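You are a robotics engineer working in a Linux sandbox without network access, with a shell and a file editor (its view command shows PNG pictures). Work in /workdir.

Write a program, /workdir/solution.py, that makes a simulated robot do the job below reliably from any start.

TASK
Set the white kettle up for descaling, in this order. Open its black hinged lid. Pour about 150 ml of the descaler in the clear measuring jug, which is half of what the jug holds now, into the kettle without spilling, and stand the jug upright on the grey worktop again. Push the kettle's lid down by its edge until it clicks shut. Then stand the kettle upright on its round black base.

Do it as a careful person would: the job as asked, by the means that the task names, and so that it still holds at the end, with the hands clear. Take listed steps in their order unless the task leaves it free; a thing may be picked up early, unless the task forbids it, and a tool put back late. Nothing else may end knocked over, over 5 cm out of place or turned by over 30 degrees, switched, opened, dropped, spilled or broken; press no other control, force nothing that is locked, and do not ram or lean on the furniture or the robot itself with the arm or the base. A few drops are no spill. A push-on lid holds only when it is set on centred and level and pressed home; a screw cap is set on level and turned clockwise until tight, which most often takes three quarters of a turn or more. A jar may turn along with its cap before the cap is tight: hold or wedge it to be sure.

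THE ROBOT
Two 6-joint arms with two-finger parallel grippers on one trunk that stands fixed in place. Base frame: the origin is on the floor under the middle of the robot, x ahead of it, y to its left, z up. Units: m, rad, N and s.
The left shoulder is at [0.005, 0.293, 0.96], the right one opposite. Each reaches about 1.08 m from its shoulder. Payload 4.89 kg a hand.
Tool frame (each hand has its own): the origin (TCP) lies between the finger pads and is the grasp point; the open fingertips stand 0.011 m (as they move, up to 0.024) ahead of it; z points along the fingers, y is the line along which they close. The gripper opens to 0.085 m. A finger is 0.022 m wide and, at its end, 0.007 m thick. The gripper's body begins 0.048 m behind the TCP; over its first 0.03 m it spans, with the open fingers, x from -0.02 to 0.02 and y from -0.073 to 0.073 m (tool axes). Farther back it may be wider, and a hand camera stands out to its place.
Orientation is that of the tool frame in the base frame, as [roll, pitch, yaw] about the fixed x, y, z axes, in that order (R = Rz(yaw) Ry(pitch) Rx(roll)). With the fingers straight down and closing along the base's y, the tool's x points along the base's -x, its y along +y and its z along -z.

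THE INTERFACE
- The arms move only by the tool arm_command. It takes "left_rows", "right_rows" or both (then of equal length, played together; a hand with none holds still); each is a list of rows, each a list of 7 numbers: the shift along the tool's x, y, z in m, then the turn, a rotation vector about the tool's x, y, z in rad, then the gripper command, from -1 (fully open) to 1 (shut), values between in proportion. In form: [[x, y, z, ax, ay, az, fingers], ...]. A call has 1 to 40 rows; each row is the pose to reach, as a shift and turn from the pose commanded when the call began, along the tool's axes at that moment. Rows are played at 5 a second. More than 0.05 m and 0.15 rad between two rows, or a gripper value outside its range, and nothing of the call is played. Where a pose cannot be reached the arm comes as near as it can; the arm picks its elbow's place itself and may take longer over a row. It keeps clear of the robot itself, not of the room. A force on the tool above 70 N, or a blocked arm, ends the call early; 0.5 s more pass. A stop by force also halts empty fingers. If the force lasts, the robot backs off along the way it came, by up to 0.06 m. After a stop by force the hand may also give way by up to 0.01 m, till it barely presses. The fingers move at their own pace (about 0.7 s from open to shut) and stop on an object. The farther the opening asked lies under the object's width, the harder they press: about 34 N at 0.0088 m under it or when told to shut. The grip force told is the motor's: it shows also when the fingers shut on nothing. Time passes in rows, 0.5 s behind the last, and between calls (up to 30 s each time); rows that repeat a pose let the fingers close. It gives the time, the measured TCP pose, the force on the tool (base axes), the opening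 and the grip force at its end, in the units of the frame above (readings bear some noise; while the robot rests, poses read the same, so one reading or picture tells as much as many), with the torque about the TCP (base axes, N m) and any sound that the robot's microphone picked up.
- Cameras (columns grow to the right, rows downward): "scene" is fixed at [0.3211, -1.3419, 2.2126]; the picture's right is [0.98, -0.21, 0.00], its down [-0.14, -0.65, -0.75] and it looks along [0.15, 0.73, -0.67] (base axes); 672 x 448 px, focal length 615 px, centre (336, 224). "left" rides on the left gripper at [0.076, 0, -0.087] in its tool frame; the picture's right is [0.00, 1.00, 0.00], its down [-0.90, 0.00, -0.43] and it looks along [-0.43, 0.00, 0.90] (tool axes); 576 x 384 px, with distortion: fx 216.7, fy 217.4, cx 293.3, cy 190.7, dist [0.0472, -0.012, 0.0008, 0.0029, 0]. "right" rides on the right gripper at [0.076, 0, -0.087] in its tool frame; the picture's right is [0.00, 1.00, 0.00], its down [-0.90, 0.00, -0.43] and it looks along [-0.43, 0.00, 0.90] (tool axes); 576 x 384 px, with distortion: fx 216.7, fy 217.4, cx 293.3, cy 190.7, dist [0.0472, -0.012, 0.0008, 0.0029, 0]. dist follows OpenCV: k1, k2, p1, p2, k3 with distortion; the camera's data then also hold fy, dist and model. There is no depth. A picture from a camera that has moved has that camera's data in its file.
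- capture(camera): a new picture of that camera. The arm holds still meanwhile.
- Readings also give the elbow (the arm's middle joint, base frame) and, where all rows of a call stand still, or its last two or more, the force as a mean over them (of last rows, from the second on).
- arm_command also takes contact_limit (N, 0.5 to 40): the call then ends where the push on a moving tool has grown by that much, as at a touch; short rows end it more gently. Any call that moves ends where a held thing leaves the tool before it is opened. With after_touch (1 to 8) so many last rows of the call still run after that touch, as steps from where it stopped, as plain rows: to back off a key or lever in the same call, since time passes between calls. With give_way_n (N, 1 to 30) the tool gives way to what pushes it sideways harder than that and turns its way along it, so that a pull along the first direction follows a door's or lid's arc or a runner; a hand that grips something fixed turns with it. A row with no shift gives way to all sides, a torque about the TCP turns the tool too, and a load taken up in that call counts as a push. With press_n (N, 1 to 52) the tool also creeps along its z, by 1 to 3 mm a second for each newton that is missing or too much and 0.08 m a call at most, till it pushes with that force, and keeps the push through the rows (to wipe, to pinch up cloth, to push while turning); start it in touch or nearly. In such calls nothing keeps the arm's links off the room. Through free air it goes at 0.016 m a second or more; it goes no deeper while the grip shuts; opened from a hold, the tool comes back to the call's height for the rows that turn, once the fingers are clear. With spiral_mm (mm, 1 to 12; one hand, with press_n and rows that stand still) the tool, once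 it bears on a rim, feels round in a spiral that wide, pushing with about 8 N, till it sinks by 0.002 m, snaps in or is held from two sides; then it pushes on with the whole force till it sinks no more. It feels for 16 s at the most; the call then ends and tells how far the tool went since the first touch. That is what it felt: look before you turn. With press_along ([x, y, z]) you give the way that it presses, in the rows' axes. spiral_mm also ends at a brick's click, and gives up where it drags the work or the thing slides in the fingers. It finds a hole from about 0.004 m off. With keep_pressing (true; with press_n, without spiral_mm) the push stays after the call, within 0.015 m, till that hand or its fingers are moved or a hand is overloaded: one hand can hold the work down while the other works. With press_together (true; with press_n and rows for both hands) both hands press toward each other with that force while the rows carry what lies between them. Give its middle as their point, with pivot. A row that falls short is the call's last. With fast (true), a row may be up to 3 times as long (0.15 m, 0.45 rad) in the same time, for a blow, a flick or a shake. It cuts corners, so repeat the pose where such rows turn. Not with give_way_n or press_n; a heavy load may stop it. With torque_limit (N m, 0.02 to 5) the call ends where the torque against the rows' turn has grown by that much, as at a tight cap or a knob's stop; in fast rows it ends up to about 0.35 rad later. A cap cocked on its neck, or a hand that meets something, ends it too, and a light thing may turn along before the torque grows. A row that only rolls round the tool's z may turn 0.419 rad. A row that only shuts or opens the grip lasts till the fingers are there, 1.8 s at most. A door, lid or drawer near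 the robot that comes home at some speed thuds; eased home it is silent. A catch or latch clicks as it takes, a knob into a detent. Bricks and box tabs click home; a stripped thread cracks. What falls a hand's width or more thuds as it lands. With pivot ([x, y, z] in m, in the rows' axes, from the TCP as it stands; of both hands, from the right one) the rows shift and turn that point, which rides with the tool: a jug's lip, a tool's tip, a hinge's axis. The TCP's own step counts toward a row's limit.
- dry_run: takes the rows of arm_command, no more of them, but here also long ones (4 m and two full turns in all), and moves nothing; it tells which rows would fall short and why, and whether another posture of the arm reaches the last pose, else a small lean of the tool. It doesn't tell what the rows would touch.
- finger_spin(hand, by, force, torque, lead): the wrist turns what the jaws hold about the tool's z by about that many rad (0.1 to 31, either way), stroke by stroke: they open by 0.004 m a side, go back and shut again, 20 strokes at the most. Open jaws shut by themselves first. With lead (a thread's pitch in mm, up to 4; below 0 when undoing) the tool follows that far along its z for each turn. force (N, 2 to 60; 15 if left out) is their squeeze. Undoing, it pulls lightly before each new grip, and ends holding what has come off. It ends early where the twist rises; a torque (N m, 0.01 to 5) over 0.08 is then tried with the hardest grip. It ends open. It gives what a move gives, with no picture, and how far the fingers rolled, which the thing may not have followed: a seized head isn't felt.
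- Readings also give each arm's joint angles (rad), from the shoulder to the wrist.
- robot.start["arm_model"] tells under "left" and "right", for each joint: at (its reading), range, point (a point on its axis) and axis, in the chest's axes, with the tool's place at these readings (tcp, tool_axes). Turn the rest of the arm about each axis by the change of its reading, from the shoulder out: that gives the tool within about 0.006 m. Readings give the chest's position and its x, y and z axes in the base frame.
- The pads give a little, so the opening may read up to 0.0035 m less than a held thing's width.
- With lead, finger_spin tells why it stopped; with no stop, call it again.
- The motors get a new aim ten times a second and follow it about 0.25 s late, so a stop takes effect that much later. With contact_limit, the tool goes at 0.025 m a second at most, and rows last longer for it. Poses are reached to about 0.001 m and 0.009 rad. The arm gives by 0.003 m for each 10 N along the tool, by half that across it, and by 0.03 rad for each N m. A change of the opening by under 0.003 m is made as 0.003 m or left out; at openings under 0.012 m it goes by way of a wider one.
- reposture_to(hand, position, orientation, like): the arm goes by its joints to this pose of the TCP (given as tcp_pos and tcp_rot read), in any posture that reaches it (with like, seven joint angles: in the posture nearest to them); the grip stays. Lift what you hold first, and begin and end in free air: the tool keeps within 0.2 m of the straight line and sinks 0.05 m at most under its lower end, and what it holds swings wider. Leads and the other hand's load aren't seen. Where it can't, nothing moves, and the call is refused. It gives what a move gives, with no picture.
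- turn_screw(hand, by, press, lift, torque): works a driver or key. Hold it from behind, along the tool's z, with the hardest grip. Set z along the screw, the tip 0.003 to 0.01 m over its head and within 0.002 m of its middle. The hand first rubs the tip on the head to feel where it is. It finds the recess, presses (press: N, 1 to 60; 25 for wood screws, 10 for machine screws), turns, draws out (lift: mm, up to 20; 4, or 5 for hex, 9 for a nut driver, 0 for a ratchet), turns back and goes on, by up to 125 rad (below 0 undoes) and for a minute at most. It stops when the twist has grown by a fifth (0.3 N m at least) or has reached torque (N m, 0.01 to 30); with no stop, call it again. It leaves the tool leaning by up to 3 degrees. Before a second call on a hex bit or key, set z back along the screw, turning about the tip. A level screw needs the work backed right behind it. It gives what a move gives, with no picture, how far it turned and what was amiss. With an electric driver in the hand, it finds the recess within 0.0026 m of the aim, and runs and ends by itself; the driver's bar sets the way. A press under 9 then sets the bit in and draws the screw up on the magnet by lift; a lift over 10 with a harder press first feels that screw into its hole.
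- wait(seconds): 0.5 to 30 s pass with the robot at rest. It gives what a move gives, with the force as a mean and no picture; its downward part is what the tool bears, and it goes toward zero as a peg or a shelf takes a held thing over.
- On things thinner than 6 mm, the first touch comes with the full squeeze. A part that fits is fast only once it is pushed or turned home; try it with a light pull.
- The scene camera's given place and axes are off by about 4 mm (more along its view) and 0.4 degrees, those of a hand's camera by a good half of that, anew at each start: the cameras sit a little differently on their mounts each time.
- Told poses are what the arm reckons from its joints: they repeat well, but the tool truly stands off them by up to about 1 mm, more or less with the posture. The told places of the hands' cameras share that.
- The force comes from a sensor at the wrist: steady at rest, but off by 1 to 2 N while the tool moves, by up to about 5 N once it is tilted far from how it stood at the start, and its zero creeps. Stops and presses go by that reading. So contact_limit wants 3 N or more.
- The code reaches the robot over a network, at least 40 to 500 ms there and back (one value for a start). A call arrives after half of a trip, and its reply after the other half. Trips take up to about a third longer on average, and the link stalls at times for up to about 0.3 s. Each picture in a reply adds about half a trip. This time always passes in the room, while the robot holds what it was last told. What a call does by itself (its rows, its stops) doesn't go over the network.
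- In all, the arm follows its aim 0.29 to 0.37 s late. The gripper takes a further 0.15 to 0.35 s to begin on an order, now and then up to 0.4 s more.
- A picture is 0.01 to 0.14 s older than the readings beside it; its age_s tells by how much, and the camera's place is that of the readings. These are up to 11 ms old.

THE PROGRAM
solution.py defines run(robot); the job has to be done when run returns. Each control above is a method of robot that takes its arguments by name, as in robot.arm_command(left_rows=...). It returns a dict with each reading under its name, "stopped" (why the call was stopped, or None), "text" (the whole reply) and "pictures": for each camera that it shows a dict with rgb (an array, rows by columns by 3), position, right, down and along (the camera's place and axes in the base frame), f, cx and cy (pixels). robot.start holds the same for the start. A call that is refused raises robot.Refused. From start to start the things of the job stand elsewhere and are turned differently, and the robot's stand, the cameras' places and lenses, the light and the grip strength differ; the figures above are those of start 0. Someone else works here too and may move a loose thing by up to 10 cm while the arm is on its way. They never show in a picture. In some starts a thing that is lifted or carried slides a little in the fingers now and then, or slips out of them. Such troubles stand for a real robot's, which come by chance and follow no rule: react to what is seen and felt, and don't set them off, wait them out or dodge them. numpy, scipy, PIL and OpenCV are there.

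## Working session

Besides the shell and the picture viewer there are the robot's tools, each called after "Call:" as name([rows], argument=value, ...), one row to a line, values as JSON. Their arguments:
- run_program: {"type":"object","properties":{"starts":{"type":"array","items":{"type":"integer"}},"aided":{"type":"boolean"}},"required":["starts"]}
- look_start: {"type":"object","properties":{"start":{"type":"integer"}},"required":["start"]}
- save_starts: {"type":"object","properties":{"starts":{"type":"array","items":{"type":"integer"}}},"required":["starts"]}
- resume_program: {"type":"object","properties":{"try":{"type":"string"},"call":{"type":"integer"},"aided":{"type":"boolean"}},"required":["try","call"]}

Start 0 reads:
time: 0.0
left_tcp_pos: [0.3603, 0.1436, 1.3442]
left_tcp_rot: [-3.141, 0.0, 3.14]
left_contact_force: [0.0, 0.0, 0.0]
left_moment: [0.0, 0.0, 0.0]
left_finger_gap: 0.0853
left_gripper_force: 0.0
left_joint angles: [0.408, -0.117, 0.0, 1.14, 1.025, 1.571, 0.408]
left_elbow: [0.0119, 0.433, 1.3821]
right_tcp_pos: [0.3381, -0.1904, 1.3156]
right_tcp_rot: [-3.142, 0.0, -3.141]
right_contact_force: [0.0, 0.0, 0.0]
right_moment: [0.0, 0.0, 0.0]
right_finger_gap: 0.0853
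right_gripper_force: 0.0
right_joint angles: [0.309, -0.26, 0.0, 1.333, 1.073, 1.571, 0.309]
right_elbow: [-0.0469, -0.4468, 1.3711]
chest position: [-0.0, -0.0001, 0.9598]
chest axes: [[1.0, -0.0004, 0.0], [0.0004, 1.0, 0.0], [0.0, 0.0, 1.0]]
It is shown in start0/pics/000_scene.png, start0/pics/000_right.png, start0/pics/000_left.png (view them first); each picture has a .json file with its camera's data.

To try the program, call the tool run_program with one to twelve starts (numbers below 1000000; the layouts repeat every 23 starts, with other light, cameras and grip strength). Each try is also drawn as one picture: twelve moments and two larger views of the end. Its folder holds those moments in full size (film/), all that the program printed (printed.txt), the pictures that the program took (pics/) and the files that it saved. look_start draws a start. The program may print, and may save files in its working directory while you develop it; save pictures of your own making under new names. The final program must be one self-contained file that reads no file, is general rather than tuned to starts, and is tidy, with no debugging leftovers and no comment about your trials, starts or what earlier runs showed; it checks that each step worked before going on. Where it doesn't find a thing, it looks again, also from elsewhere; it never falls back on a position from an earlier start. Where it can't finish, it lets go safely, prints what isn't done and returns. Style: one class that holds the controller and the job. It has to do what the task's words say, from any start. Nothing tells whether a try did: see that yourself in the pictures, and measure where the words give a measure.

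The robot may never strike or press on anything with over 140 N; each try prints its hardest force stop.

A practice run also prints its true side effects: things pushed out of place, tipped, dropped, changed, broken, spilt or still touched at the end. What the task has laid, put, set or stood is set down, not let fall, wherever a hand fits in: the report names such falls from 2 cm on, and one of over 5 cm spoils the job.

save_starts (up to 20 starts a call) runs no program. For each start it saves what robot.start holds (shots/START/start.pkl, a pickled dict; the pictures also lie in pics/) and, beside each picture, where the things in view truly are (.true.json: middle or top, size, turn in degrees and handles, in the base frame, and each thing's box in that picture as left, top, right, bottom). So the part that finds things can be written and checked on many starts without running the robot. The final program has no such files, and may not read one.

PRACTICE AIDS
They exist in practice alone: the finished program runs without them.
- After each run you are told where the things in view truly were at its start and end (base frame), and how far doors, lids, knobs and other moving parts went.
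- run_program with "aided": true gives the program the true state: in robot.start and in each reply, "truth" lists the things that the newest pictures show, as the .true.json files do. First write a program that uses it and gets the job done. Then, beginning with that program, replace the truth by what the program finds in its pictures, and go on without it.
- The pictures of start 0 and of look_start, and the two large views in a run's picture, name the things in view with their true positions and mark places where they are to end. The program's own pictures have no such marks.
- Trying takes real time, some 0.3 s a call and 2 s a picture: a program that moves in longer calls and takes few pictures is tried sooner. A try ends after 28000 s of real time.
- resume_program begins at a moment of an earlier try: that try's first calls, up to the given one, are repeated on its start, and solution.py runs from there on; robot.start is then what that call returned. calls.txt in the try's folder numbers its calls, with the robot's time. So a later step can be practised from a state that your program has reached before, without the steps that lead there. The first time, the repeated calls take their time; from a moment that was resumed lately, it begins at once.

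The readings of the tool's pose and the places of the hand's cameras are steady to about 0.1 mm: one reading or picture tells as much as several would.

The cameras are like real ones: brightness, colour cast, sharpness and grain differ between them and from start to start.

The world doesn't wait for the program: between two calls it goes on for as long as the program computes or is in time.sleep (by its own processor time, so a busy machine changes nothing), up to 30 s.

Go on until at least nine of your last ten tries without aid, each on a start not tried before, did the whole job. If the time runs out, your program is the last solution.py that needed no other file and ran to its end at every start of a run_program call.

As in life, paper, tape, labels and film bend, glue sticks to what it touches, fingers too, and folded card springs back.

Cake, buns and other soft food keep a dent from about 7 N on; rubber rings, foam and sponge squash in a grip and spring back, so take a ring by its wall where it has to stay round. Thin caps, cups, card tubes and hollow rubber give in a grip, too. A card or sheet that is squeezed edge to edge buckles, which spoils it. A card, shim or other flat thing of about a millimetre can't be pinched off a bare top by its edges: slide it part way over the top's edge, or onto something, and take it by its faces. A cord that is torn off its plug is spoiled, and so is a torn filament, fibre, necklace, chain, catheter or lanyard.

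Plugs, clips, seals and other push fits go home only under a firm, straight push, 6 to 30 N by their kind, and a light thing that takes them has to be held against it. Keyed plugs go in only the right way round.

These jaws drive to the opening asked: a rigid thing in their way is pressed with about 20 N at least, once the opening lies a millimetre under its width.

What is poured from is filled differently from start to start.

```bash
cd /workdir; ls -laR . | head -50; cat start0/pics/*.json; nproc; free -g; python3 -c "import numpy, scipy, cv2, PIL; print(numpy.__version__, scipy.__version__, cv2.__version__, PIL.__version__)"; python3 --version
```

```text
.:
total 16
drwxr-xr-x  4 agent agent 4096 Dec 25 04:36 .
drwxr-xr-x 22 root  root  4096 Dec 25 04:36 ..
drwxr-xr-x  2 agent agent 4096 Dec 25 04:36 pics
drwxr-xr-x  3 agent agent 4096 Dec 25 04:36 start0

./pics:
total 8
drwxr-xr-x 2 agent agent 4096 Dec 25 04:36 .
drwxr-xr-x 4 agent agent 4096 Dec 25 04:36 ..

./start0:
total 12
drwxr-xr-x 3 agent agent 4096 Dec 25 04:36 .
drwxr-xr-x 4 agent agent 4096 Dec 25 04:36 ..
drwxr-xr-x 2 agent agent 4096 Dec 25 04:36 pics

./start0/pics:
total 1216
drwxr-xr-x 2 agent agent   4096 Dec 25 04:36 .
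drwxr-xr-x 3 agent agent   4096 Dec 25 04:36 ..
-rw-r--r-- 1 agent agent    273 Jan  1  1970 000_left.json
-rw-r--r-- 1 agent agent 345139 Jan  1  1970 000_left.png
-rw-r--r-- 1 agent agent    273 Jan  1  1970 000_right.json
-rw-r--r-- 1 agent agent 353871 Jan  1  1970 000_right.png
-rw-r--r-- 1 agent agent    199 Jan  1  1970 000_scene.json
-rw-r--r-- 1 agent agent 517931 Jan  1  1970 000_scene.png
{"position": [0.2848, 0.1432, 1.4308], "right": [0.001, 1.0, -0.0005], "down": [0.9017, -0.0007, 0.4324], "along": [0.4324, -0.0008, -0.9017], "f": 216.7, "cx": 293.3, "cy": 190.7, "fy": 217.4, "dist": [0.0472, -0.012, 0.0008, 0.0029, 0], "model": "radial", "age_s": 0.045}{"position": [0.2621, -0.1907, 1.4021], "right": [0.0005, 1.0, -0.0006], "down": [0.902, -0.0003, 0.4316], "along": [0.4316, -0.0007, -0.902], "f": 216.7, "cx": 293.3, "cy": 190.7, "fy": 217.4, "dist": [0.0472, -0.012, 0.0008, 0.0029, 0], "model": "radial", "age_s": 0.035}{"position": [0.3211, -1.3419, 2.2126], "right": [0.9787, -0.2053, 0.0], "down": [-0.1366, -0.6513, -0.7464], "along": [0.1532, 0.7305, -0.6655], "f": 615.4, "cx": 336.0, "cy": 224.0, "age_s": 0.106}2
               total        used        free      shared  buff/cache   available
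Mem:               3           0           3           0           0           3
Swap:              0           0           0
2.3.5 1.16.1 4.12.0 12.3.0
Python 3.13.15
```

View /workdir/start0/pics/000_scene.png

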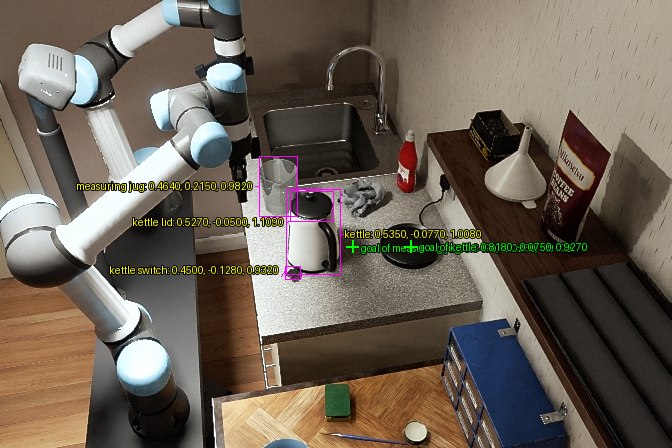

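View /workdir/start0/pics/000_right.png

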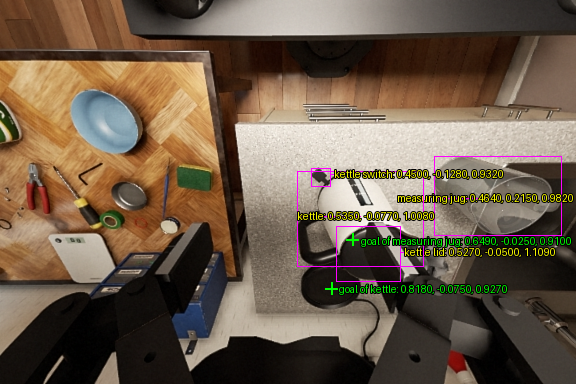

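View /workdir/start0/pics/000_left.png

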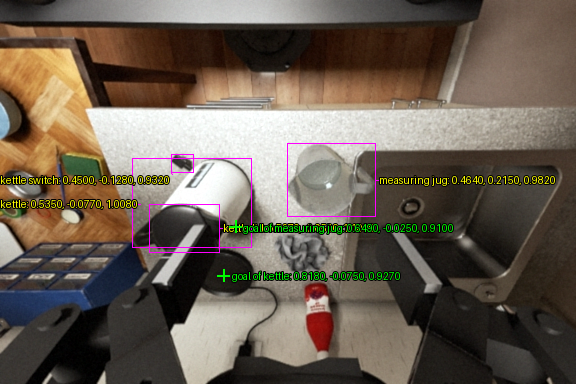

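Call:
save_starts(starts=[0,1,2,3,4,5,6,7,8,9,10,11,12,13,14,15,16,17,18,19])

```text
shots/0: start.pkl, pics/000_scene.true.json, pics/000_right.true.json, pics/000_left.true.json
shots/1: start.pkl, pics/000_scene.true.json, pics/000_right.true.json, pics/000_left.true.json
shots/2: start.pkl, pics/000_scene.true.json, pics/000_right.true.json, pics/000_left.true.json
shots/3: start.pkl, pics/000_scene.true.json, pics/000_right.true.json, pics/000_left.true.json
shots/4: start.pkl, pics/000_scene.true.json, pics/000_right.true.json, pics/000_left.true.json
shots/5: start.pkl, pics/000_scene.true.json, pics/000_right.true.json, pics/000_left.true.json
shots/6: start.pkl, pics/000_scene.true.json, pics/000_right.true.json, pics/000_left.true.json
shots/7: start.pkl, pics/000_scene.true.json, pics/000_right.true.json, pics/000_left.true.json
shots/8: start.pkl, pics/000_scene.true.json, pics/000_right.true.json, pics/000_left.true.json
shots/9: start.pkl, pics/000_scene.true.json, pics/000_right.true.json, pics/000_left.true.json
shots/10: start.pkl, pics/000_scene.true.json, pics/000_right.true.json, pics/000_left.true.json
shots/11: start.pkl, pics/000_scene.true.json, pics/000_right.true.json, pics/000_left.true.json
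shots/12: start.pkl, pics/000_scene.true.json, pics/000_right.true.json, pics/000_left.true.json
shots/13: start.pkl, pics/000_scene.true.json, pics/000_right.true.json, pics/000_left.true.json
shots/14: start.pkl, pics/000_scene.true.json, pics/000_right.true.json, pics/000_left.true.json
shots/15: start.pkl, pics/000_scene.true.json, pics/000_right.true.json, pics/000_left.true.json
shots/16: start.pkl, pics/000_scene.true.json, pics/000_right.true.json, pics/000_left.true.json
shots/17: start.pkl, pics/000_scene.true.json, pics/000_right.true.json, pics/000_left.true.json
shots/18: start.pkl, pics/000_scene.true.json, pics/000_right.true.json, pics/000_left.true.json
shots/19: start.pkl, pics/000_scene.true.json, pics/000_right.true.json, pics/000_left.true.json
```

Call:
look_start(start=1)

```text
time: 0.0
left_tcp_pos: [0.38, 0.0786, 1.3162]
left_tcp_rot: [3.142, 0.0, 3.14]
left_contact_force: [0.0, 0.0, 0.0]
left_moment: [0.0, 0.0, 0.0]
left_finger_gap: 0.0853
left_gripper_force: 0.0
left_joint angles: [0.527, -0.009, 0.0, 1.122, 1.114, 1.571, 0.527]
left_elbow: [0.0528, 0.4159, 1.385]
right_tcp_pos: [0.3332, -0.1978, 1.3155]
right_tcp_rot: [3.14, -0.002, -3.141]
right_contact_force: [0.0, 0.0, 0.0]
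right_moment: [0.0, 0.0, 0.0]
right_finger_gap: 0.0853
right_gripper_force: 0.1
right_joint angles: [0.291, -0.279, 0.0, 1.347, 1.066, 1.569, 0.291]
right_elbow: [-0.055, -0.4472, 1.3679]
chest position: [0.0, 0.0001, 0.96]
chest axes: [[1.0, -0.0004, 0.0], [0.0004, 1.0, 0.0], [0.0, 0.0, 1.0]]
pictures: runs/002_start1/pics/000_scene.png, runs/002_start1/pics/000_right.png, runs/002_start1/pics/000_left.png
```

Call:
save_starts(starts=[20,21,22,23,24,25,26,27,28,29,30,31,32,33,34,35,36,37,38,39])

```text
shots/20: start.pkl, pics/000_scene.true.json, pics/000_right.true.json, pics/000_left.true.json
shots/21: start.pkl, pics/000_scene.true.json, pics/000_right.true.json, pics/000_left.true.json
shots/22: start.pkl, pics/000_scene.true.json, pics/000_right.true.json, pics/000_left.true.json
shots/23: start.pkl, pics/000_scene.true.json, pics/000_right.true.json, pics/000_left.true.json
shots/24: start.pkl, pics/000_scene.true.json, pics/000_right.true.json, pics/000_left.true.json
shots/25: start.pkl, pics/000_scene.true.json, pics/000_right.true.json, pics/000_left.true.json
shots/26: start.pkl, pics/000_scene.true.json, pics/000_right.true.json, pics/000_left.true.json
shots/27: start.pkl, pics/000_scene.true.json, pics/000_right.true.json, pics/000_left.true.json
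shots/28: start.pkl, pics/000_scene.true.json, pics/000_right.true.json, pics/000_left.true.json
shots/29: start.pkl, pics/000_scene.true.json, pics/000_right.true.json, pics/000_left.true.json
shots/30: start.pkl, pics/000_scene.true.json, pics/000_right.true.json, pics/000_left.true.json
shots/31: start.pkl, pics/000_scene.true.json, pics/000_right.true.json, pics/000_left.true.json
shots/32: start.pkl, pics/000_scene.true.json, pics/000_right.true.json, pics/000_left.true.json
shots/33: start.pkl, pics/000_scene.true.json, pics/000_right.true.json, pics/000_left.true.json
shots/34: start.pkl, pics/000_scene.true.json, pics/000_right.true.json, pics/000_left.true.json
shots/35: start.pkl, pics/000_scene.true.json, pics/000_right.true.json, pics/000_left.true.json
shots/36: start.pkl, pics/000_scene.true.json, pics/000_right.true.json, pics/000_left.true.json
shots/37: start.pkl, pics/000_scene.true.json, pics/000_right.true.json, pics/000_left.true.json
shots/38: start.pkl, pics/000_scene.true.json, pics/000_right.true.json, pics/000_left.true.json
shots/39: start.pkl, pics/000_scene.true.json, pics/000_right.true.json, pics/000_left.true.json
```

```bash
cd /workdir; ls shots/0 shots/0/pics; cat shots/0/pics/*.true.json; echo; python3 -c "
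import pickle
d=pickle.load(open('shots/0/start.pkl','rb'))
for k,v in d.items():
    if k=='pictures':
        for c,p in v.items(): print(c,{a:(b if a!='rgb' else b.shape) for a,b in p.items()})
    else: print(k,repr(v))
"
```

```text
shots/0:
pics
start.pkl

shots/0/pics:
000_left.json
000_left.png
000_left.true.json
000_right.json
000_right.png
000_right.true.json
000_scene.json
000_scene.png
000_scene.true.json
{"time_s": 0.0, "things": [{"name": "kettle lid", "centre": [0.527, -0.05, 1.109], "handles": [[0.522, -0.035, 1.132]], "moves": "turns", "axis": [0.96, 0.29, 0.0], "pivot": [0.544, -0.106, 1.109], "now": -0.0, "shut_open": [0.0, 82.0], "box": [149, 204, 219, 252]}, {"name": "measuring jug", "centre": [0.464, 0.215, 0.982], "size": [0.173, 0.12, 0.145], "yaw": 87.0, "tilt": 0, "foot_top_z": [0.91, 1.055], "handles": [[0.468, 0.296, 0.99]], "box": [287, 143, 375, 216]}, {"name": "kettle", "centre": [0.535, -0.077, 1.008], "size": [0.219, 0.156, 0.196], "yaw": -73.0, "tilt": 0, "foot_top_z": [0.91, 1.106], "handles": [[0.562, -0.167, 1.023]], "box": [132, 158, 251, 247]}, {"name": "sink unit worktop", "top": [0.649, -0.025, 0.91], "size": [0.572, 0.596], "yaw": -90.0}, {"name": "kettle base", "top": [0.818, -0.075, 0.927], "size": [0.02, 0.02], "yaw": -155.0}, {"name": "kettle switch", "centre": [0.45, -0.128, 0.932], "handles": [[0.446, -0.132, 0.936]], "moves": "turns", "axis": [0.73, -0.69, 0.0], "pivot": [0.476, -0.1, 0.932], "now": -0.0, "shut_open": [0.0, 14.0], "box": [171, 154, 193, 172]}]}{"time_s": 0.0, "things": [{"name": "kettle lid", "centre": [0.527, -0.05, 1.109], "handles": [[0.522, -0.035, 1.132]], "moves": "turns", "axis": [0.96, 0.29, 0.0], "pivot": [0.544, -0.106, 1.109], "now": -0.0, "shut_open": [0.0, 82.0], "box": [336, 226, 400, 281]},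 {"name": "measuring jug", "centre": [0.464, 0.215, 0.982], "size": [0.173, 0.12, 0.145], "yaw": 87.0, "tilt": 0, "foot_top_z": [0.91, 1.055], "handles": [[0.468, 0.296, 0.99]], "box": [434, 156, 561, 235]}, {"name": "kettle", "centre": [0.535, -0.077, 1.008], "size": [0.219, 0.156, 0.196], "yaw": -73.0, "tilt": 0, "foot_top_z": [0.91, 1.106], "handles": [[0.562, -0.167, 1.023]], "box": [297, 171, 423, 266]}, {"name": "sink unit worktop", "top": [0.649, -0.025, 0.91], "size": [0.572, 0.596], "yaw": -90.0}, {"name": "kettle base", "top": [0.818, -0.075, 0.927], "size": [0.02, 0.02], "yaw": -155.0}, {"name": "kettle switch", "centre": [0.45, -0.128, 0.932], "handles": [[0.446, -0.132, 0.936]], "moves": "turns", "axis": [0.73, -0.69, 0.0], "pivot": [0.476, -0.1, 0.932], "now": -0.0, "shut_open": [0.0, 14.0], "box": [311, 168, 330, 186]}]}{"time_s": 0.0, "things": [{"name": "kettle lid", "centre": [0.527, -0.05, 1.109], "handles": [[0.522, -0.035, 1.132]], "moves": "turns", "axis": [0.96, 0.29, 0.0], "pivot": [0.544, -0.106, 1.109], "now": -0.0, "shut_open": [0.0, 82.0], "box": [290, 191, 333, 221]}, {"name": "measuring jug", "centre": [0.464, 0.215, 0.982], "size": [0.173, 0.12, 0.145], "yaw": 87.0, "tilt": 0, "foot_top_z": [0.91, 1.055], "handles": [[0.468, 0.296, 0.99]], "box": [259, 156, 297, 216]}, {"name": "kettle", "centre": [0.535, -0.077, 1.008], "size": [0.219, 0.156, 0.196], "yaw": -73.0, "tilt": 0, "foot_top_z": [0.91, 1.106], "handles": [[0.562, -0.167, 1.023]], "box": [286, 189, 340, 274]}, {"name": "sink unit worktop", "top": [0.649, -0.025, 0.91], "size": [0.572, 0.596], "yaw": -90.0}, {"name": "kettle base", "top": [0.818, -0.075, 0.927], "size": [0.02, 0.02], "yaw": -155.0}, {"name": "kettle switch", "centre": [0.45, -0.128, 0.932], "handles": [[0.446, -0.132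, 0.936]], "moves": "turns", "axis": [0.73, -0.69, 0.0], "pivot": [0.476, -0.1, 0.932], "now": -0.0, "shut_open": [0.0, 14.0], "box": [285, 266, 300, 279]}]}
stopped None
text 'time: 0.0\nleft_tcp_pos: [0.3603, 0.1436, 1.3442]\nleft_tcp_rot: [-3.141, 0.0, 3.14]\nleft_contact_force: [0.0, 0.0, 0.0]\nleft_moment: [0.0, 0.0, 0.0]\nleft_finger_gap: 0.0853\nleft_gripper_force: 0.0\nleft_joint angles: [0.408, -0.117, 0.0, 1.14, 1.025, 1.571, 0.408]\nleft_elbow: [0.0119, 0.433, 1.3821]\nright_tcp_pos: [0.3381, -0.1904, 1.3156]\nright_tcp_rot: [-3.142, 0.0, -3.141]\nright_contact_force: [0.0, 0.0, 0.0]\nright_moment: [0.0, 0.0, 0.0]\nright_finger_gap: 0.0853\nright_gripper_force: 0.0\nright_joint angles: [0.309, -0.26, 0.0, 1.333, 1.073, 1.571, 0.309]\nright_elbow: [-0.0469, -0.4468, 1.3711]\nchest position: [-0.0, -0.0001, 0.9598]\nchest axes: [[1.0, -0.0004, 0.0], [0.0004, 1.0, 0.0], [0.0, 0.0, 1.0]]'
time 0.0
left_tcp_pos [0.3603, 0.1436, 1.3442]
left_tcp_rot [-3.141, 0.0, 3.14]
left_contact_force [0.0, 0.0, 0.0]
left_moment [0.0, 0.0, 0.0]
left_finger_gap 0.0853
left_gripper_force 0.0
left_joint angles [0.408, -0.117, 0.0, 1.14, 1.025, 1.571, 0.408]
left_elbow [0.0119, 0.433, 1.3821]
right_tcp_pos [0.3381, -0.1904, 1.3156]
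right_tcp_rot [-3.142, 0.0, -3.141]
right_contact_force [0.0, 0.0, 0.0]
right_moment [0.0, 0.0, 0.0]
right_finger_gap 0.0853
right_gripper_force 0.0
right_joint angles [0.309, -0.26, 0.0, 1.333, 1.073, 1.571, 0.309]
right_elbow [-0.0469, -0.4468, 1.3711]
chest position [-0.0, -0.0001, 0.9598]
chest axes [[1.0, -0.0004, 0.0], [0.0004, 1.0, 0.0], [0.0, 0.0, 1.0]]
scene {'position': array([ 0.3211, -1.3419,  2.2126]), 'right': array([ 0.9787, -0.2053,  0.    ]), 'down': array([-0.1366, -0.6513, -0.7464]), 'along': array([ 0.1532,  0.7305, -0.6655]), 'f': 615.4, 'cx': 336.0, 'cy': 224.0, 'age_s': 0.106, 'rgb': (448, 672, 3)}
right {'position': array([ 0.2621, -0.1907,  1.4021]), 'right': array([ 5.e-04,  1.e+00, -6.e-04]), 'down': array([ 9.020e-01, -3.000e-04,  4.316e-01]), 'along': array([ 4.316e-01, -7.000e-04, -9.020e-01]), 'f': 216.7, 'cx': 293.3, 'cy': 190.7, 'fy': 217.4, 'dist': array([ 0.0472, -0.012 ,  0.0008,  0.0029,  0.    ]), 'model': 'radial', 'age_s': 0.035, 'rgb': (384, 576, 3)}
left {'position': array([0.2848, 0.1432, 1.4308]), 'right': array([ 1.e-03,  1.e+00, -5.e-04]), 'down': array([ 9.017e-01, -7.000e-04,  4.324e-01]), 'along': array([ 4.324e-01, -8.000e-04, -9.017e-01]), 'f': 216.7, 'cx': 293.3, 'cy': 190.7, 'fy': 217.4, 'dist': array([ 0.0472, -0.012 ,  0.0008,  0.0029,  0.    ]), 'model': 'radial', 'age_s': 0.045, 'rgb': (384, 576, 3)}
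arm_model {'left': {'at': [0.40911, -0.11641, 0.0, 1.13935, 1.02364, 1.5708, 0.40823], 'range': [[-2.96706, 2.96706], [-1.65806, 1.95477], [0.0, 0.0], [0.03491, 2.86234], [-1.15192, 4.76475], [-2.96706, 2.96706], [-3.05433, 3.05433]], 'point': [[0.06, 0.42, 0.0], [0.0051, 0.2934, 0.0], [0.0051, 0.2934, 0.0], [0.012, 0.4332, 0.4221], [0.319, 0.3001, 0.6263], [0.2685, 0.1836, 0.6263], [0.3603, 0.1438, 0.5264]], 'axis': [[0.0, 0.0, -1.0], [0.3978, 0.9175, 0.0], [0.0, 0.0, 0.0], [0.3978, 0.9175, 0.0], [-0.3978, -0.9175, 0.0], [0.9175, -0.3978, 0.0007], [-0.0007, 0.0003, 1.0]], 'slides': [False, False, False, False, False, False, False], 'tcp': [0.3604, 0.1437, 0.3843], 'tool_axes': [[-1.0, 0.0009, -0.0007], [0.0009, 1.0, -0.0003], [0.0007, -0.0003, -1.0]]}, 'right': {'at': [0.30962, -0.2604, 0.0, 1.33396, 1.07338, 1.57097, 0.3098], 'range': [[-2.96706, 2.96706], [-1.65806, 1.95477], [0.0, 0.0], [0.03491, 2.86234], [-1.15192, 4.76475], [-2.96706, 2.96706], [-3.05433, 3.05433]], 'point': [[0.06, -0.42, 0.0], [0.018, -0.2886, 0.0], [0.018, -0.2886, 0.0], [-0.0464, -0.4467, 0.4107], [0.2818, -0.3417, 0.5977], [0.2431, -0.2208, 0.5977], [0.3383, -0.1903, 0.4977]], 'axis': [[0.0, 0.0, 1.0], [-0.3047, 0.9525, 0.0], [0.0, 0.0, 0.0], [-0.3047, 0.9525, 0.0], [0.3047, -0.9525, 0.0], [-0.9525, -0.3047, 0.0001], [-0.0001, -0.0002, -1.0]], 'slides': [False, False, False, False, False, False, False], 'tcp': [0.3383, -0.1903, 0.3556], 'tool_axes': [[-1.0, 0.0002, 0.0001], [0.0002, 1.0, -0.0002], [-0.0001, -0.0002, -1.0]]}}
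```

```bash
cd /workdir; mkdir -p dev; cat > dev/table.py <<'E'
import json,pickle,sys
for s in range(40):
    T={}
    for c in ['scene','left','right']:
        for t in json.load(open(f'shots/{s}/pics/000_{c}.true.json'))['things']: T[t['name']]=t
    d=pickle.load(open(f'shots/{s}/start.pkl','rb'))
    k,j,l,b,w,sw=[T.get(n,{}) for n in ['kettle','measuring jug','kettle lid','kettle base','sink unit worktop','kettle switch']]
    print(s,'K',k.get('centre'),k.get('size'),k.get('yaw'),'J',j.get('centre'),j.get('size'),j.get('yaw'),'B',b.get('top'),'W',w.get('top'),w.get('size'),w.get('yaw'), [n for n in T if n not in ['kettle','measuring jug','kettle lid','kettle base','sink unit worktop','kettle switch']])
    print('    cam',d['pictures']['scene']['position'],d['pictures']['scene']['f'],d['pictures']['left']['f'],l.get('shut_open'),'lid',l.get('centre'),l.get('handles'),l.get('pivot'),'sw',sw.get('centre'))
E
python3 dev/table.py
python3 - <<'E'
from PIL import Image
for n,c in enumerate(['scene','left','right']):
  for part in range(2):
    ims=[Image.open(f'/workdir/shots/{s}/pics/000_{c}.png') for s in range(part*12,part*12+12)]
    w,h=ims[0].size
    M=Image.new('RGB',(w*3,h*4))
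    for i,im in enumerate(ims): M.paste(im,((i%3)*w,(i//3)*h))
    M.save(f'/workdir/dev/m_{c}{part}.png')
E
```

```text
0 K [0.535, -0.077, 1.008] [0.219, 0.156, 0.196] -73.0 J [0.464, 0.215, 0.982] [0.173, 0.12, 0.145] 87.0 B [0.818, -0.075, 0.927] W [0.649, -0.025, 0.91] [0.572, 0.596] -90.0 []
    cam [ 0.3211 -1.3419  2.2126] 615.4 216.7 [0.0, 82.0] lid [0.527, -0.05, 1.109] [[0.522, -0.035, 1.132]] [0.544, -0.106, 1.109] sw [0.45, -0.128, 0.932]
1 K [0.457, -0.162, 1.008] [0.219, 0.156, 0.196] -22.0 J [0.41, 0.133, 0.982] [0.173, 0.12, 0.145] -71.0 B [0.734, -0.204, 0.927] W [0.649, -0.075, 0.91] [0.572, 0.596] -90.0 []
    cam [ 0.5562 -0.7259  1.9051] 606.0 216.7 [0.0, 82.0] lid [0.431, -0.151, 1.109] [[0.416, -0.145, 1.132]] [0.485, -0.173, 1.109] sw [0.444, -0.26, 0.932]
2 K [0.412, -0.128, 1.008] [0.219, 0.156, 0.196] 95.0 J [0.524, 0.18, 0.982] [0.173, 0.12, 0.145] -113.0 B [0.798, -0.191, 0.927] W [0.649, -0.025, 0.91] [0.572, 0.596] -90.0 []
    cam [0.7363 0.7829 1.7275] 450.2 216.7 [0.0, 82.0] lid [0.414, -0.156, 1.109] [[0.416, -0.172, 1.132]] [0.41, -0.098, 1.109] sw [0.506, -0.096, 0.932]
3 K [0.537, -0.151, 1.008] [0.219, 0.156, 0.196] -106.0 J [0.517, 0.132, 0.982] [0.173, 0.12, 0.145] -90.0 B [0.896, -0.208, 0.927] W [0.699, -0.075, 0.91] [0.572, 0.596] -90.0 []
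    cam [0.6359 0.695  1.7707] 502.9 216.7 [0.0, 82.0] lid [0.545, -0.124, 1.109] [[0.548, -0.108, 1.132]] [0.528, -0.179, 1.109] sw [0.437, -0.148, 0.932]
4 K [0.504, -0.066, 1.008] [0.219, 0.156, 0.196] 9.0 J [0.514, 0.159, 0.982] [0.173, 0.12, 0.145] 3.0 B [0.855, -0.024, 0.927] W [0.649, 0.025, 0.91] [0.572, 0.596] -90.0 []
    cam [0.6677 0.716  1.8575] 479.8 216.7 [0.0, 82.0] lid [0.476, -0.07, 1.109] [[0.46, -0.073, 1.132]] [0.534, -0.062, 1.109] sw [0.542, -0.158, 0.932]
5 K [0.48, -0.231, 1.008] [0.219, 0.156, 0.196] -171.0 J [0.479, 0.065, 0.982] [0.173, 0.12, 0.145] 110.0 B [0.829, -0.128, 0.927] W [0.649, -0.075, 0.91] [0.572, 0.596] -90.0 []
    cam [0.4754 0.6901 1.753 ] 531.0 216.7 [0.0, 82.0] lid [0.508, -0.227, 1.109] [[0.524, -0.224, 1.132]] [0.45, -0.236, 1.109] sw None
6 K [0.579, -0.108, 1.008] [0.219, 0.156, 0.196] 5.0 J [0.447, 0.142, 0.982] [0.173, 0.12, 0.145] -75.0 B [0.838, -0.242, 0.927] W [0.649, -0.075, 0.91] [0.572, 0.596] -90.0 []
    cam [0.6595 0.7268 1.7407] 483.5 216.7 [0.0, 82.0] lid [0.551, -0.11, 1.109] [[0.535, -0.112, 1.132]] [0.609, -0.106, 1.109] sw None
7 K [0.426, -0.161, 1.008] [0.219, 0.156, 0.196] 99.0 J [0.45, 0.258, 0.982] [0.173, 0.12, 0.145] 116.0 B [0.856, -0.039, 0.927] W [0.649, 0.025, 0.91] [0.572, 0.596] -90.0 []
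    cam [0.8112 0.7006 1.8526] 397.1 216.7 [0.0, 82.0] lid [0.43, -0.189, 1.109] [[0.433, -0.205, 1.132]] [0.421, -0.132, 1.109] sw [0.517, -0.122, 0.932]
8 K [0.458, -0.122, 1.008] [0.219, 0.156, 0.196] -147.0 J [0.547, 0.115, 0.982] [0.173, 0.12, 0.145] 96.0 B [0.802, -0.14, 0.927] W [0.649, -0.025, 0.91] [0.572, 0.596] -90.0 []
    cam [ 0.4983 -0.8404  1.6979] 556.8 216.7 [0.0, 82.0] lid [0.481, -0.108, 1.109] [[0.495, -0.098, 1.132]] [0.432, -0.139, 1.109] sw [0.385, -0.054, 0.932]
9 K [0.459, -0.103, 1.008] [0.219, 0.156, 0.196] -83.0 J [0.535, 0.136, 0.982] [0.173, 0.12, 0.145] -77.0 B [0.848, -0.114, 0.927] W [0.649, -0.025, 0.91] [0.572, 0.596] -90.0 []
    cam [0.4309 0.8194 1.649 ] 568.8 216.7 [0.0, 82.0] lid [0.456, -0.076, 1.109] [[0.453, -0.059, 1.132]] [0.462, -0.133, 1.109] sw [0.366, -0.139, 0.932]
10 K [0.429, -0.16, 1.008] [0.219, 0.156, 0.196] 58.0 J [0.445, 0.18, 0.982] [0.173, 0.12, 0.145] 159.0 B [0.793, -0.092, 0.928] W [0.649, -0.025, 0.91] [0.572, 0.596] -90.0 []
    cam [0.6175 0.7425 1.8013] 469.8 216.7 [0.0, 82.0] lid [0.413, -0.184, 1.109] [[0.405, -0.198, 1.132]] [0.444, -0.135, 1.109] sw [0.523, -0.191, 0.932]
11 K [0.461, -0.109, 1.008] [0.219, 0.156, 0.196] -33.0 J [0.459, 0.248, 0.982] [0.173, 0.12, 0.145] 99.0 B [0.84, -0.179, 0.927] W [0.649, 0.025, 0.91] [0.572, 0.596] -90.0 []
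    cam [ 0.5728 -0.7072  1.8075] 604.5 216.7 [0.0, 82.0] lid [0.438, -0.094, 1.109] [[0.424, -0.085, 1.132]] [0.486, -0.126, 1.109] sw [0.429, -0.203, 0.932]
12 K [0.52, -0.051, 1.008] [0.219, 0.156, 0.196] 172.0 J [0.451, 0.16, 0.982] [0.173, 0.12, 0.145] 154.0 B [0.828, -0.115, 0.927] W [0.649, -0.025, 0.91] [0.572, 0.596] -90.0 []
    cam [0.6273 0.5985 1.9235] 518.3 216.7 [0.0, 82.0] lid [0.547, -0.055, 1.109] [[0.564, -0.057, 1.132]] [0.49, -0.047, 1.109] sw None
13 K [0.464, -0.039, 1.008] [0.219, 0.156, 0.196] -1.0 J [0.431, 0.192, 0.982] [0.173, 0.12, 0.145] -23.0 B [0.85, -0.078, 0.927] W [0.649, -0.025, 0.91] [0.572, 0.596] -90.0 []
    cam [0.6241 0.6408 1.9056] 516.3 216.7 [0.0, 82.0] lid [0.436, -0.038, 1.109] [[0.42, -0.039, 1.132]] [0.494, -0.04, 1.109] sw [0.487, -0.136, 0.932]
14 K [0.436, -0.111, 1.008] [0.219, 0.156, 0.196] -133.0 J [0.462, 0.15, 0.982] [0.173, 0.12, 0.145] -147.0 B [0.756, -0.182, 0.927] W [0.649, -0.025, 0.91] [0.572, 0.596] -90.0 []
    cam [0.7566 0.8221 1.6352] 448.9 216.7 [0.0, 82.0] lid [0.455, -0.091, 1.109] [[0.466, -0.079, 1.132]] [0.415, -0.133, 1.109] sw [0.349, -0.063, 0.932]
15 K [0.551, -0.198, 1.008] [0.219, 0.156, 0.196] -113.0 J [0.537, 0.07, 0.982] [0.173, 0.12, 0.145] -72.0 B [0.792, -0.112, 0.927] W [0.699, -0.025, 0.91] [0.572, 0.596] -90.0 []
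    cam [0.3742 0.7596 1.6675] 586.2 216.7 [0.0, 82.0] lid [0.562, -0.173, 1.109] [[0.568, -0.157, 1.132]] [0.539, -0.226, 1.109] sw [0.452, -0.182, 0.932]
16 K [0.532, -0.171, 1.008] [0.219, 0.156, 0.196] 97.0 J [0.525, 0.055, 0.982] [0.173, 0.12, 0.145] -86.0 B [0.876, -0.101, 0.927] W [0.699, -0.075, 0.91] [0.572, 0.596] -90.0 []
    cam [0.8496 0.7341 1.6671] 429.4 216.7 [0.0, 82.0] lid [0.535, -0.199, 1.109] [[0.538, -0.215, 1.132]] [0.528, -0.141, 1.109] sw None
17 K [0.503, -0.169, 1.008] [0.219, 0.156, 0.196] 118.0 J [0.581, 0.094, 0.982] [0.173, 0.12, 0.145] 86.0 B [0.777, -0.078, 0.927] W [0.699, -0.025, 0.91] [0.572, 0.596] -90.0 []
    cam [ 0.7148 -0.7594  1.8099] 615.4 216.7 [0.0, 82.0] lid [0.516, -0.194, 1.109] [[0.524, -0.209, 1.132]] [0.489, -0.143, 1.109] sw None
18 K [0.587, -0.185, 1.008] [0.219, 0.156, 0.196] -4.0 J [0.472, 0.177, 0.982] [0.173, 0.12, 0.145] 142.0 B [0.815, -0.014, 0.927] W [0.699, 0.025, 0.91] [0.572, 0.596] -90.0 []
    cam [ 0.6181 -0.7966  1.7328] 615.4 216.7 [0.0, 82.0] lid [0.559, -0.183, 1.109] [[0.543, -0.182, 1.132]] [0.617, -0.187, 1.109] sw None
19 K [0.463, -0.237, 1.008] [0.219, 0.156, 0.196] -121.0 J [0.479, 0.042, 0.982] [0.173, 0.12, 0.145] 56.0 B [0.817, -0.23, 0.927] W [0.649, -0.075, 0.91] [0.572, 0.596] -90.0 []
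    cam [ 0.2124 -0.9352  2.1086] 615.4 216.7 [0.0, 82.0] lid [0.478, -0.213, 1.109] [[0.486, -0.199, 1.132]] [0.447, -0.263, 1.109] sw [0.368, -0.208, 0.932]
20 K [0.527, -0.081, 1.008] [0.219, 0.156, 0.196] -81.0 J [0.495, 0.203, 0.982] [0.173, 0.12, 0.145] -96.0 B [0.809, -0.048, 0.927] W [0.649, 0.025, 0.91] [0.572, 0.596] -90.0 []
    cam [ 0.4261 -0.9298  2.0602] 615.4 216.7 [0.0, 82.0] lid [0.523, -0.053, 1.109] [[0.52, -0.037, 1.132]] [0.531, -0.111, 1.109] sw [0.435, -0.12, 0.932]
21 K [0.516, -0.13, 1.008] [0.219, 0.156, 0.196] -45.0 J [0.41, 0.114, 0.982] [0.173, 0.12, 0.145] 93.0 B [0.831, -0.221, 0.927] W [0.649, -0.075, 0.91] [0.572, 0.596] -90.0 []
    cam [0.7974 0.6509 1.8064] 438.9 216.7 [0.0, 82.0] lid [0.497, -0.11, 1.109] [[0.485, -0.099, 1.132]] [0.537, -0.152, 1.109] sw [0.465, -0.216, 0.932]
22 K [0.543, -0.092, 1.008] [0.219, 0.156, 0.196] 62.0 J [0.534, 0.263, 0.982] [0.173, 0.12, 0.145] 151.0 B [0.79, -0.005, 0.927] W [0.699, 0.025, 0.91] [0.572, 0.596] -90.0 []
    cam [0.6063 0.8393 1.718 ] 503.4 216.7 [0.0, 82.0] lid [0.529, -0.117, 1.109] [[0.522, -0.132, 1.132]] [0.557, -0.066, 1.109] sw None
23 K [0.535, -0.077, 1.008] [0.219, 0.156, 0.196] -73.0 J [0.464, 0.216, 0.982] [0.173, 0.12, 0.145] 87.0 B [0.818, -0.075, 0.927] W [0.649, -0.025, 0.91] [0.572, 0.596] -90.0 []
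    cam [0.2256 0.7901 2.1586] 615.4 216.7 [0.0, 82.0] lid [0.528, -0.05, 1.109] [[0.522, -0.035, 1.132]] [0.544, -0.106, 1.109] sw [0.45, -0.128, 0.932]
24 K [0.457, -0.162, 1.008] [0.219, 0.156, 0.196] -22.0 J [0.41, 0.133, 0.982] [0.173, 0.12, 0.145] -71.0 B [0.734, -0.203, 0.927] W [0.649, -0.075, 0.91] [0.572, 0.596] -90.0 []
    cam [0.5391 0.7838 1.6828] 512.4 216.7 [0.0, 82.0] lid [0.431, -0.151, 1.109] [[0.416, -0.145, 1.132]] [0.485, -0.173, 1.109] sw [0.444, -0.26, 0.932]
25 K [0.412, -0.128, 1.008] [0.219, 0.156, 0.196] 95.0 J [0.524, 0.181, 0.982] [0.173, 0.12, 0.145] -113.0 B [0.798, -0.191, 0.927] W [0.649, -0.025, 0.91] [0.572, 0.596] -90.0 []
    cam [0.6616 0.7384 1.803 ] 474.6 216.7 [0.0, 82.0] lid [0.414, -0.156, 1.109] [[0.416, -0.172, 1.132]] [0.41, -0.098, 1.109] sw [0.506, -0.095, 0.932]
26 K [0.537, -0.151, 1.008] [0.219, 0.156, 0.196] -106.0 J [0.517, 0.132, 0.982] [0.173, 0.12, 0.145] -90.0 B [0.896, -0.208, 0.927] W [0.699, -0.075, 0.91] [0.572, 0.596] -90.0 []
    cam [0.3639 0.6865 1.7191] 578.3 216.7 [0.0, 82.0] lid [0.545, -0.124, 1.109] [[0.548, -0.108, 1.132]] [0.528, -0.179, 1.109] sw [0.437, -0.148, 0.932]
27 K [0.504, -0.066, 1.008] [0.219, 0.156, 0.196] 9.0 J [0.514, 0.159, 0.982] [0.173, 0.12, 0.145] 3.0 B [0.855, -0.024, 0.927] W [0.649, 0.025, 0.91] [0.572, 0.596] -90.0 []
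    cam [ 0.5642 -0.7248  1.7994] 615.4 216.7 [0.0, 82.0] lid [0.476, -0.07, 1.109] [[0.46, -0.073, 1.132]] [0.534, -0.062, 1.109] sw None
28 K [0.48, -0.231, 1.008] [0.219, 0.156, 0.196] -171.0 J [0.479, 0.065, 0.982] [0.173, 0.12, 0.145] 110.0 B [0.829, -0.128, 0.927] W [0.649, -0.075, 0.91] [0.572, 0.596] -90.0 []
    cam [ 0.4371 -0.8408  1.7432] 599.0 216.7 [0.0, 82.0] lid [0.508, -0.227, 1.109] [[0.524, -0.224, 1.132]] [0.45, -0.236, 1.109] sw [0.441, -0.139, 0.932]
29 K [0.579, -0.108, 1.008] [0.219, 0.156, 0.196] 5.0 J [0.447, 0.142, 0.982] [0.173, 0.12, 0.145] -75.0 B [0.838, -0.242, 0.927] W [0.649, -0.075, 0.91] [0.572, 0.596] -90.0 []
    cam [ 0.3459 -0.9914  2.0861] 615.4 216.7 [0.0, 82.0] lid [0.551, -0.11, 1.109] [[0.535, -0.112, 1.132]] [0.609, -0.106, 1.109] sw None
30 K [0.426, -0.161, 1.008] [0.219, 0.156, 0.196] 99.0 J [0.45, 0.258, 0.982] [0.173, 0.12, 0.145] 116.0 B [0.856, -0.039, 0.927] W [0.649, 0.025, 0.91] [0.572, 0.596] -90.0 []
    cam [ 0.5142 -0.7405  1.7639] 601.3 216.7 [0.0, 82.0] lid [0.43, -0.189, 1.109] [[0.433, -0.205, 1.132]] [0.421, -0.132, 1.109] sw [0.517, -0.122, 0.932]
31 K [0.458, -0.122, 1.008] [0.219, 0.156, 0.196] -147.0 J [0.547, 0.116, 0.982] [0.173, 0.12, 0.145] 96.0 B [0.802, -0.14, 0.927] W [0.649, -0.025, 0.91] [0.572, 0.596] -90.0 []
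    cam [0.762  0.7026 1.7942] 446.4 216.7 [0.0, 82.0] lid [0.481, -0.107, 1.109] [[0.495, -0.098, 1.132]] [0.432, -0.138, 1.109] sw [0.385, -0.054, 0.932]
32 K [0.459, -0.103, 1.008] [0.219, 0.156, 0.196] -83.0 J [0.535, 0.136, 0.982] [0.173, 0.12, 0.145] -76.0 B [0.848, -0.114, 0.927] W [0.649, -0.025, 0.91] [0.572, 0.596] -90.0 []
    cam [0.5918 0.7745 1.7389] 520.0 216.7 [0.0, 82.0] lid [0.456, -0.075, 1.109] [[0.453, -0.059, 1.132]] [0.462, -0.133, 1.109] sw [0.366, -0.139, 0.932]
33 K [0.429, -0.16, 1.008] [0.219, 0.156, 0.196] 58.0 J [0.445, 0.18, 0.982] [0.173, 0.12, 0.145] 159.0 B [0.793, -0.091, 0.928] W [0.649, -0.025, 0.91] [0.572, 0.596] -90.0 []
    cam [0.7418 0.6691 1.8614] 427.0 216.7 [0.0, 82.0] lid [0.413, -0.184, 1.109] [[0.405, -0.198, 1.132]] [0.444, -0.135, 1.109] sw [0.523, -0.191, 0.932]
34 K [0.461, -0.109, 1.008] [0.219, 0.156, 0.196] -33.0 J [0.459, 0.248, 0.982] [0.173, 0.12, 0.145] 99.0 B [0.84, -0.179, 0.927] W [0.649, 0.025, 0.91] [0.572, 0.596] -90.0 []
    cam [0.8293 0.7571 1.788 ] 415.6 216.7 [0.0, 82.0] lid [0.438, -0.094, 1.109] [[0.424, -0.085, 1.132]] [0.486, -0.126, 1.109] sw None
35 K [0.52, -0.051, 1.008] [0.219, 0.156, 0.196] 172.0 J [0.451, 0.16, 0.982] [0.173, 0.12, 0.145] 154.0 B [0.828, -0.115, 0.927] W [0.649, -0.025, 0.91] [0.572, 0.596] -90.0 []
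    cam [0.8206 0.7204 1.7577] 441.8 216.7 [0.0, 82.0] lid [0.547, -0.055, 1.109] [[0.564, -0.057, 1.132]] [0.49, -0.047, 1.109] sw None
36 K [0.464, -0.039, 1.008] [0.219, 0.156, 0.196] -1.0 J [0.431, 0.192, 0.982] [0.173, 0.12, 0.145] -23.0 B [0.85, -0.078, 0.927] W [0.649, -0.025, 0.91] [0.572, 0.596] -90.0 []
    cam [0.568  0.8475 1.6531] 520.1 216.7 [0.0, 82.0] lid [0.436, -0.038, 1.109] [[0.42, -0.039, 1.132]] [0.494, -0.04, 1.109] sw [0.487, -0.136, 0.932]
37 K [0.436, -0.111, 1.008] [0.219, 0.156, 0.196] -133.0 J [0.462, 0.15, 0.982] [0.173, 0.12, 0.145] -147.0 B [0.756, -0.182, 0.927] W [0.649, -0.025, 0.91] [0.572, 0.596] -90.0 []
    cam [0.5827 0.8366 1.6449] 504.5 216.7 [0.0, 82.0] lid [0.455, -0.091, 1.109] [[0.466, -0.079, 1.132]] [0.415, -0.133, 1.109] sw [0.349, -0.063, 0.932]
38 K [0.551, -0.198, 1.008] [0.219, 0.156, 0.196] -113.0 J [0.537, 0.07, 0.982] [0.173, 0.12, 0.145] -72.0 B [0.792, -0.112, 0.927] W [0.699, -0.025, 0.91] [0.572, 0.596] -90.0 []
    cam [0.8152 0.7387 2.2307] 603.5 216.7 [0.0, 82.0] lid [0.562, -0.173, 1.109] [[0.568, -0.157, 1.132]] [0.539, -0.226, 1.109] sw [0.452, -0.182, 0.932]
39 K [0.532, -0.171, 1.008] [0.219, 0.156, 0.196] 97.0 J [0.525, 0.055, 0.982] [0.173, 0.12, 0.145] -86.0 B [0.876, -0.101, 0.927] W [0.699, -0.075, 0.91] [0.572, 0.596] -90.0 []
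    cam [ 0.3273 -1.0227  2.0387] 615.4 216.7 [0.0, 82.0] lid [0.535, -0.199, 1.109] [[0.538, -0.215, 1.132]] [0.528, -0.141, 1.109] sw None
```

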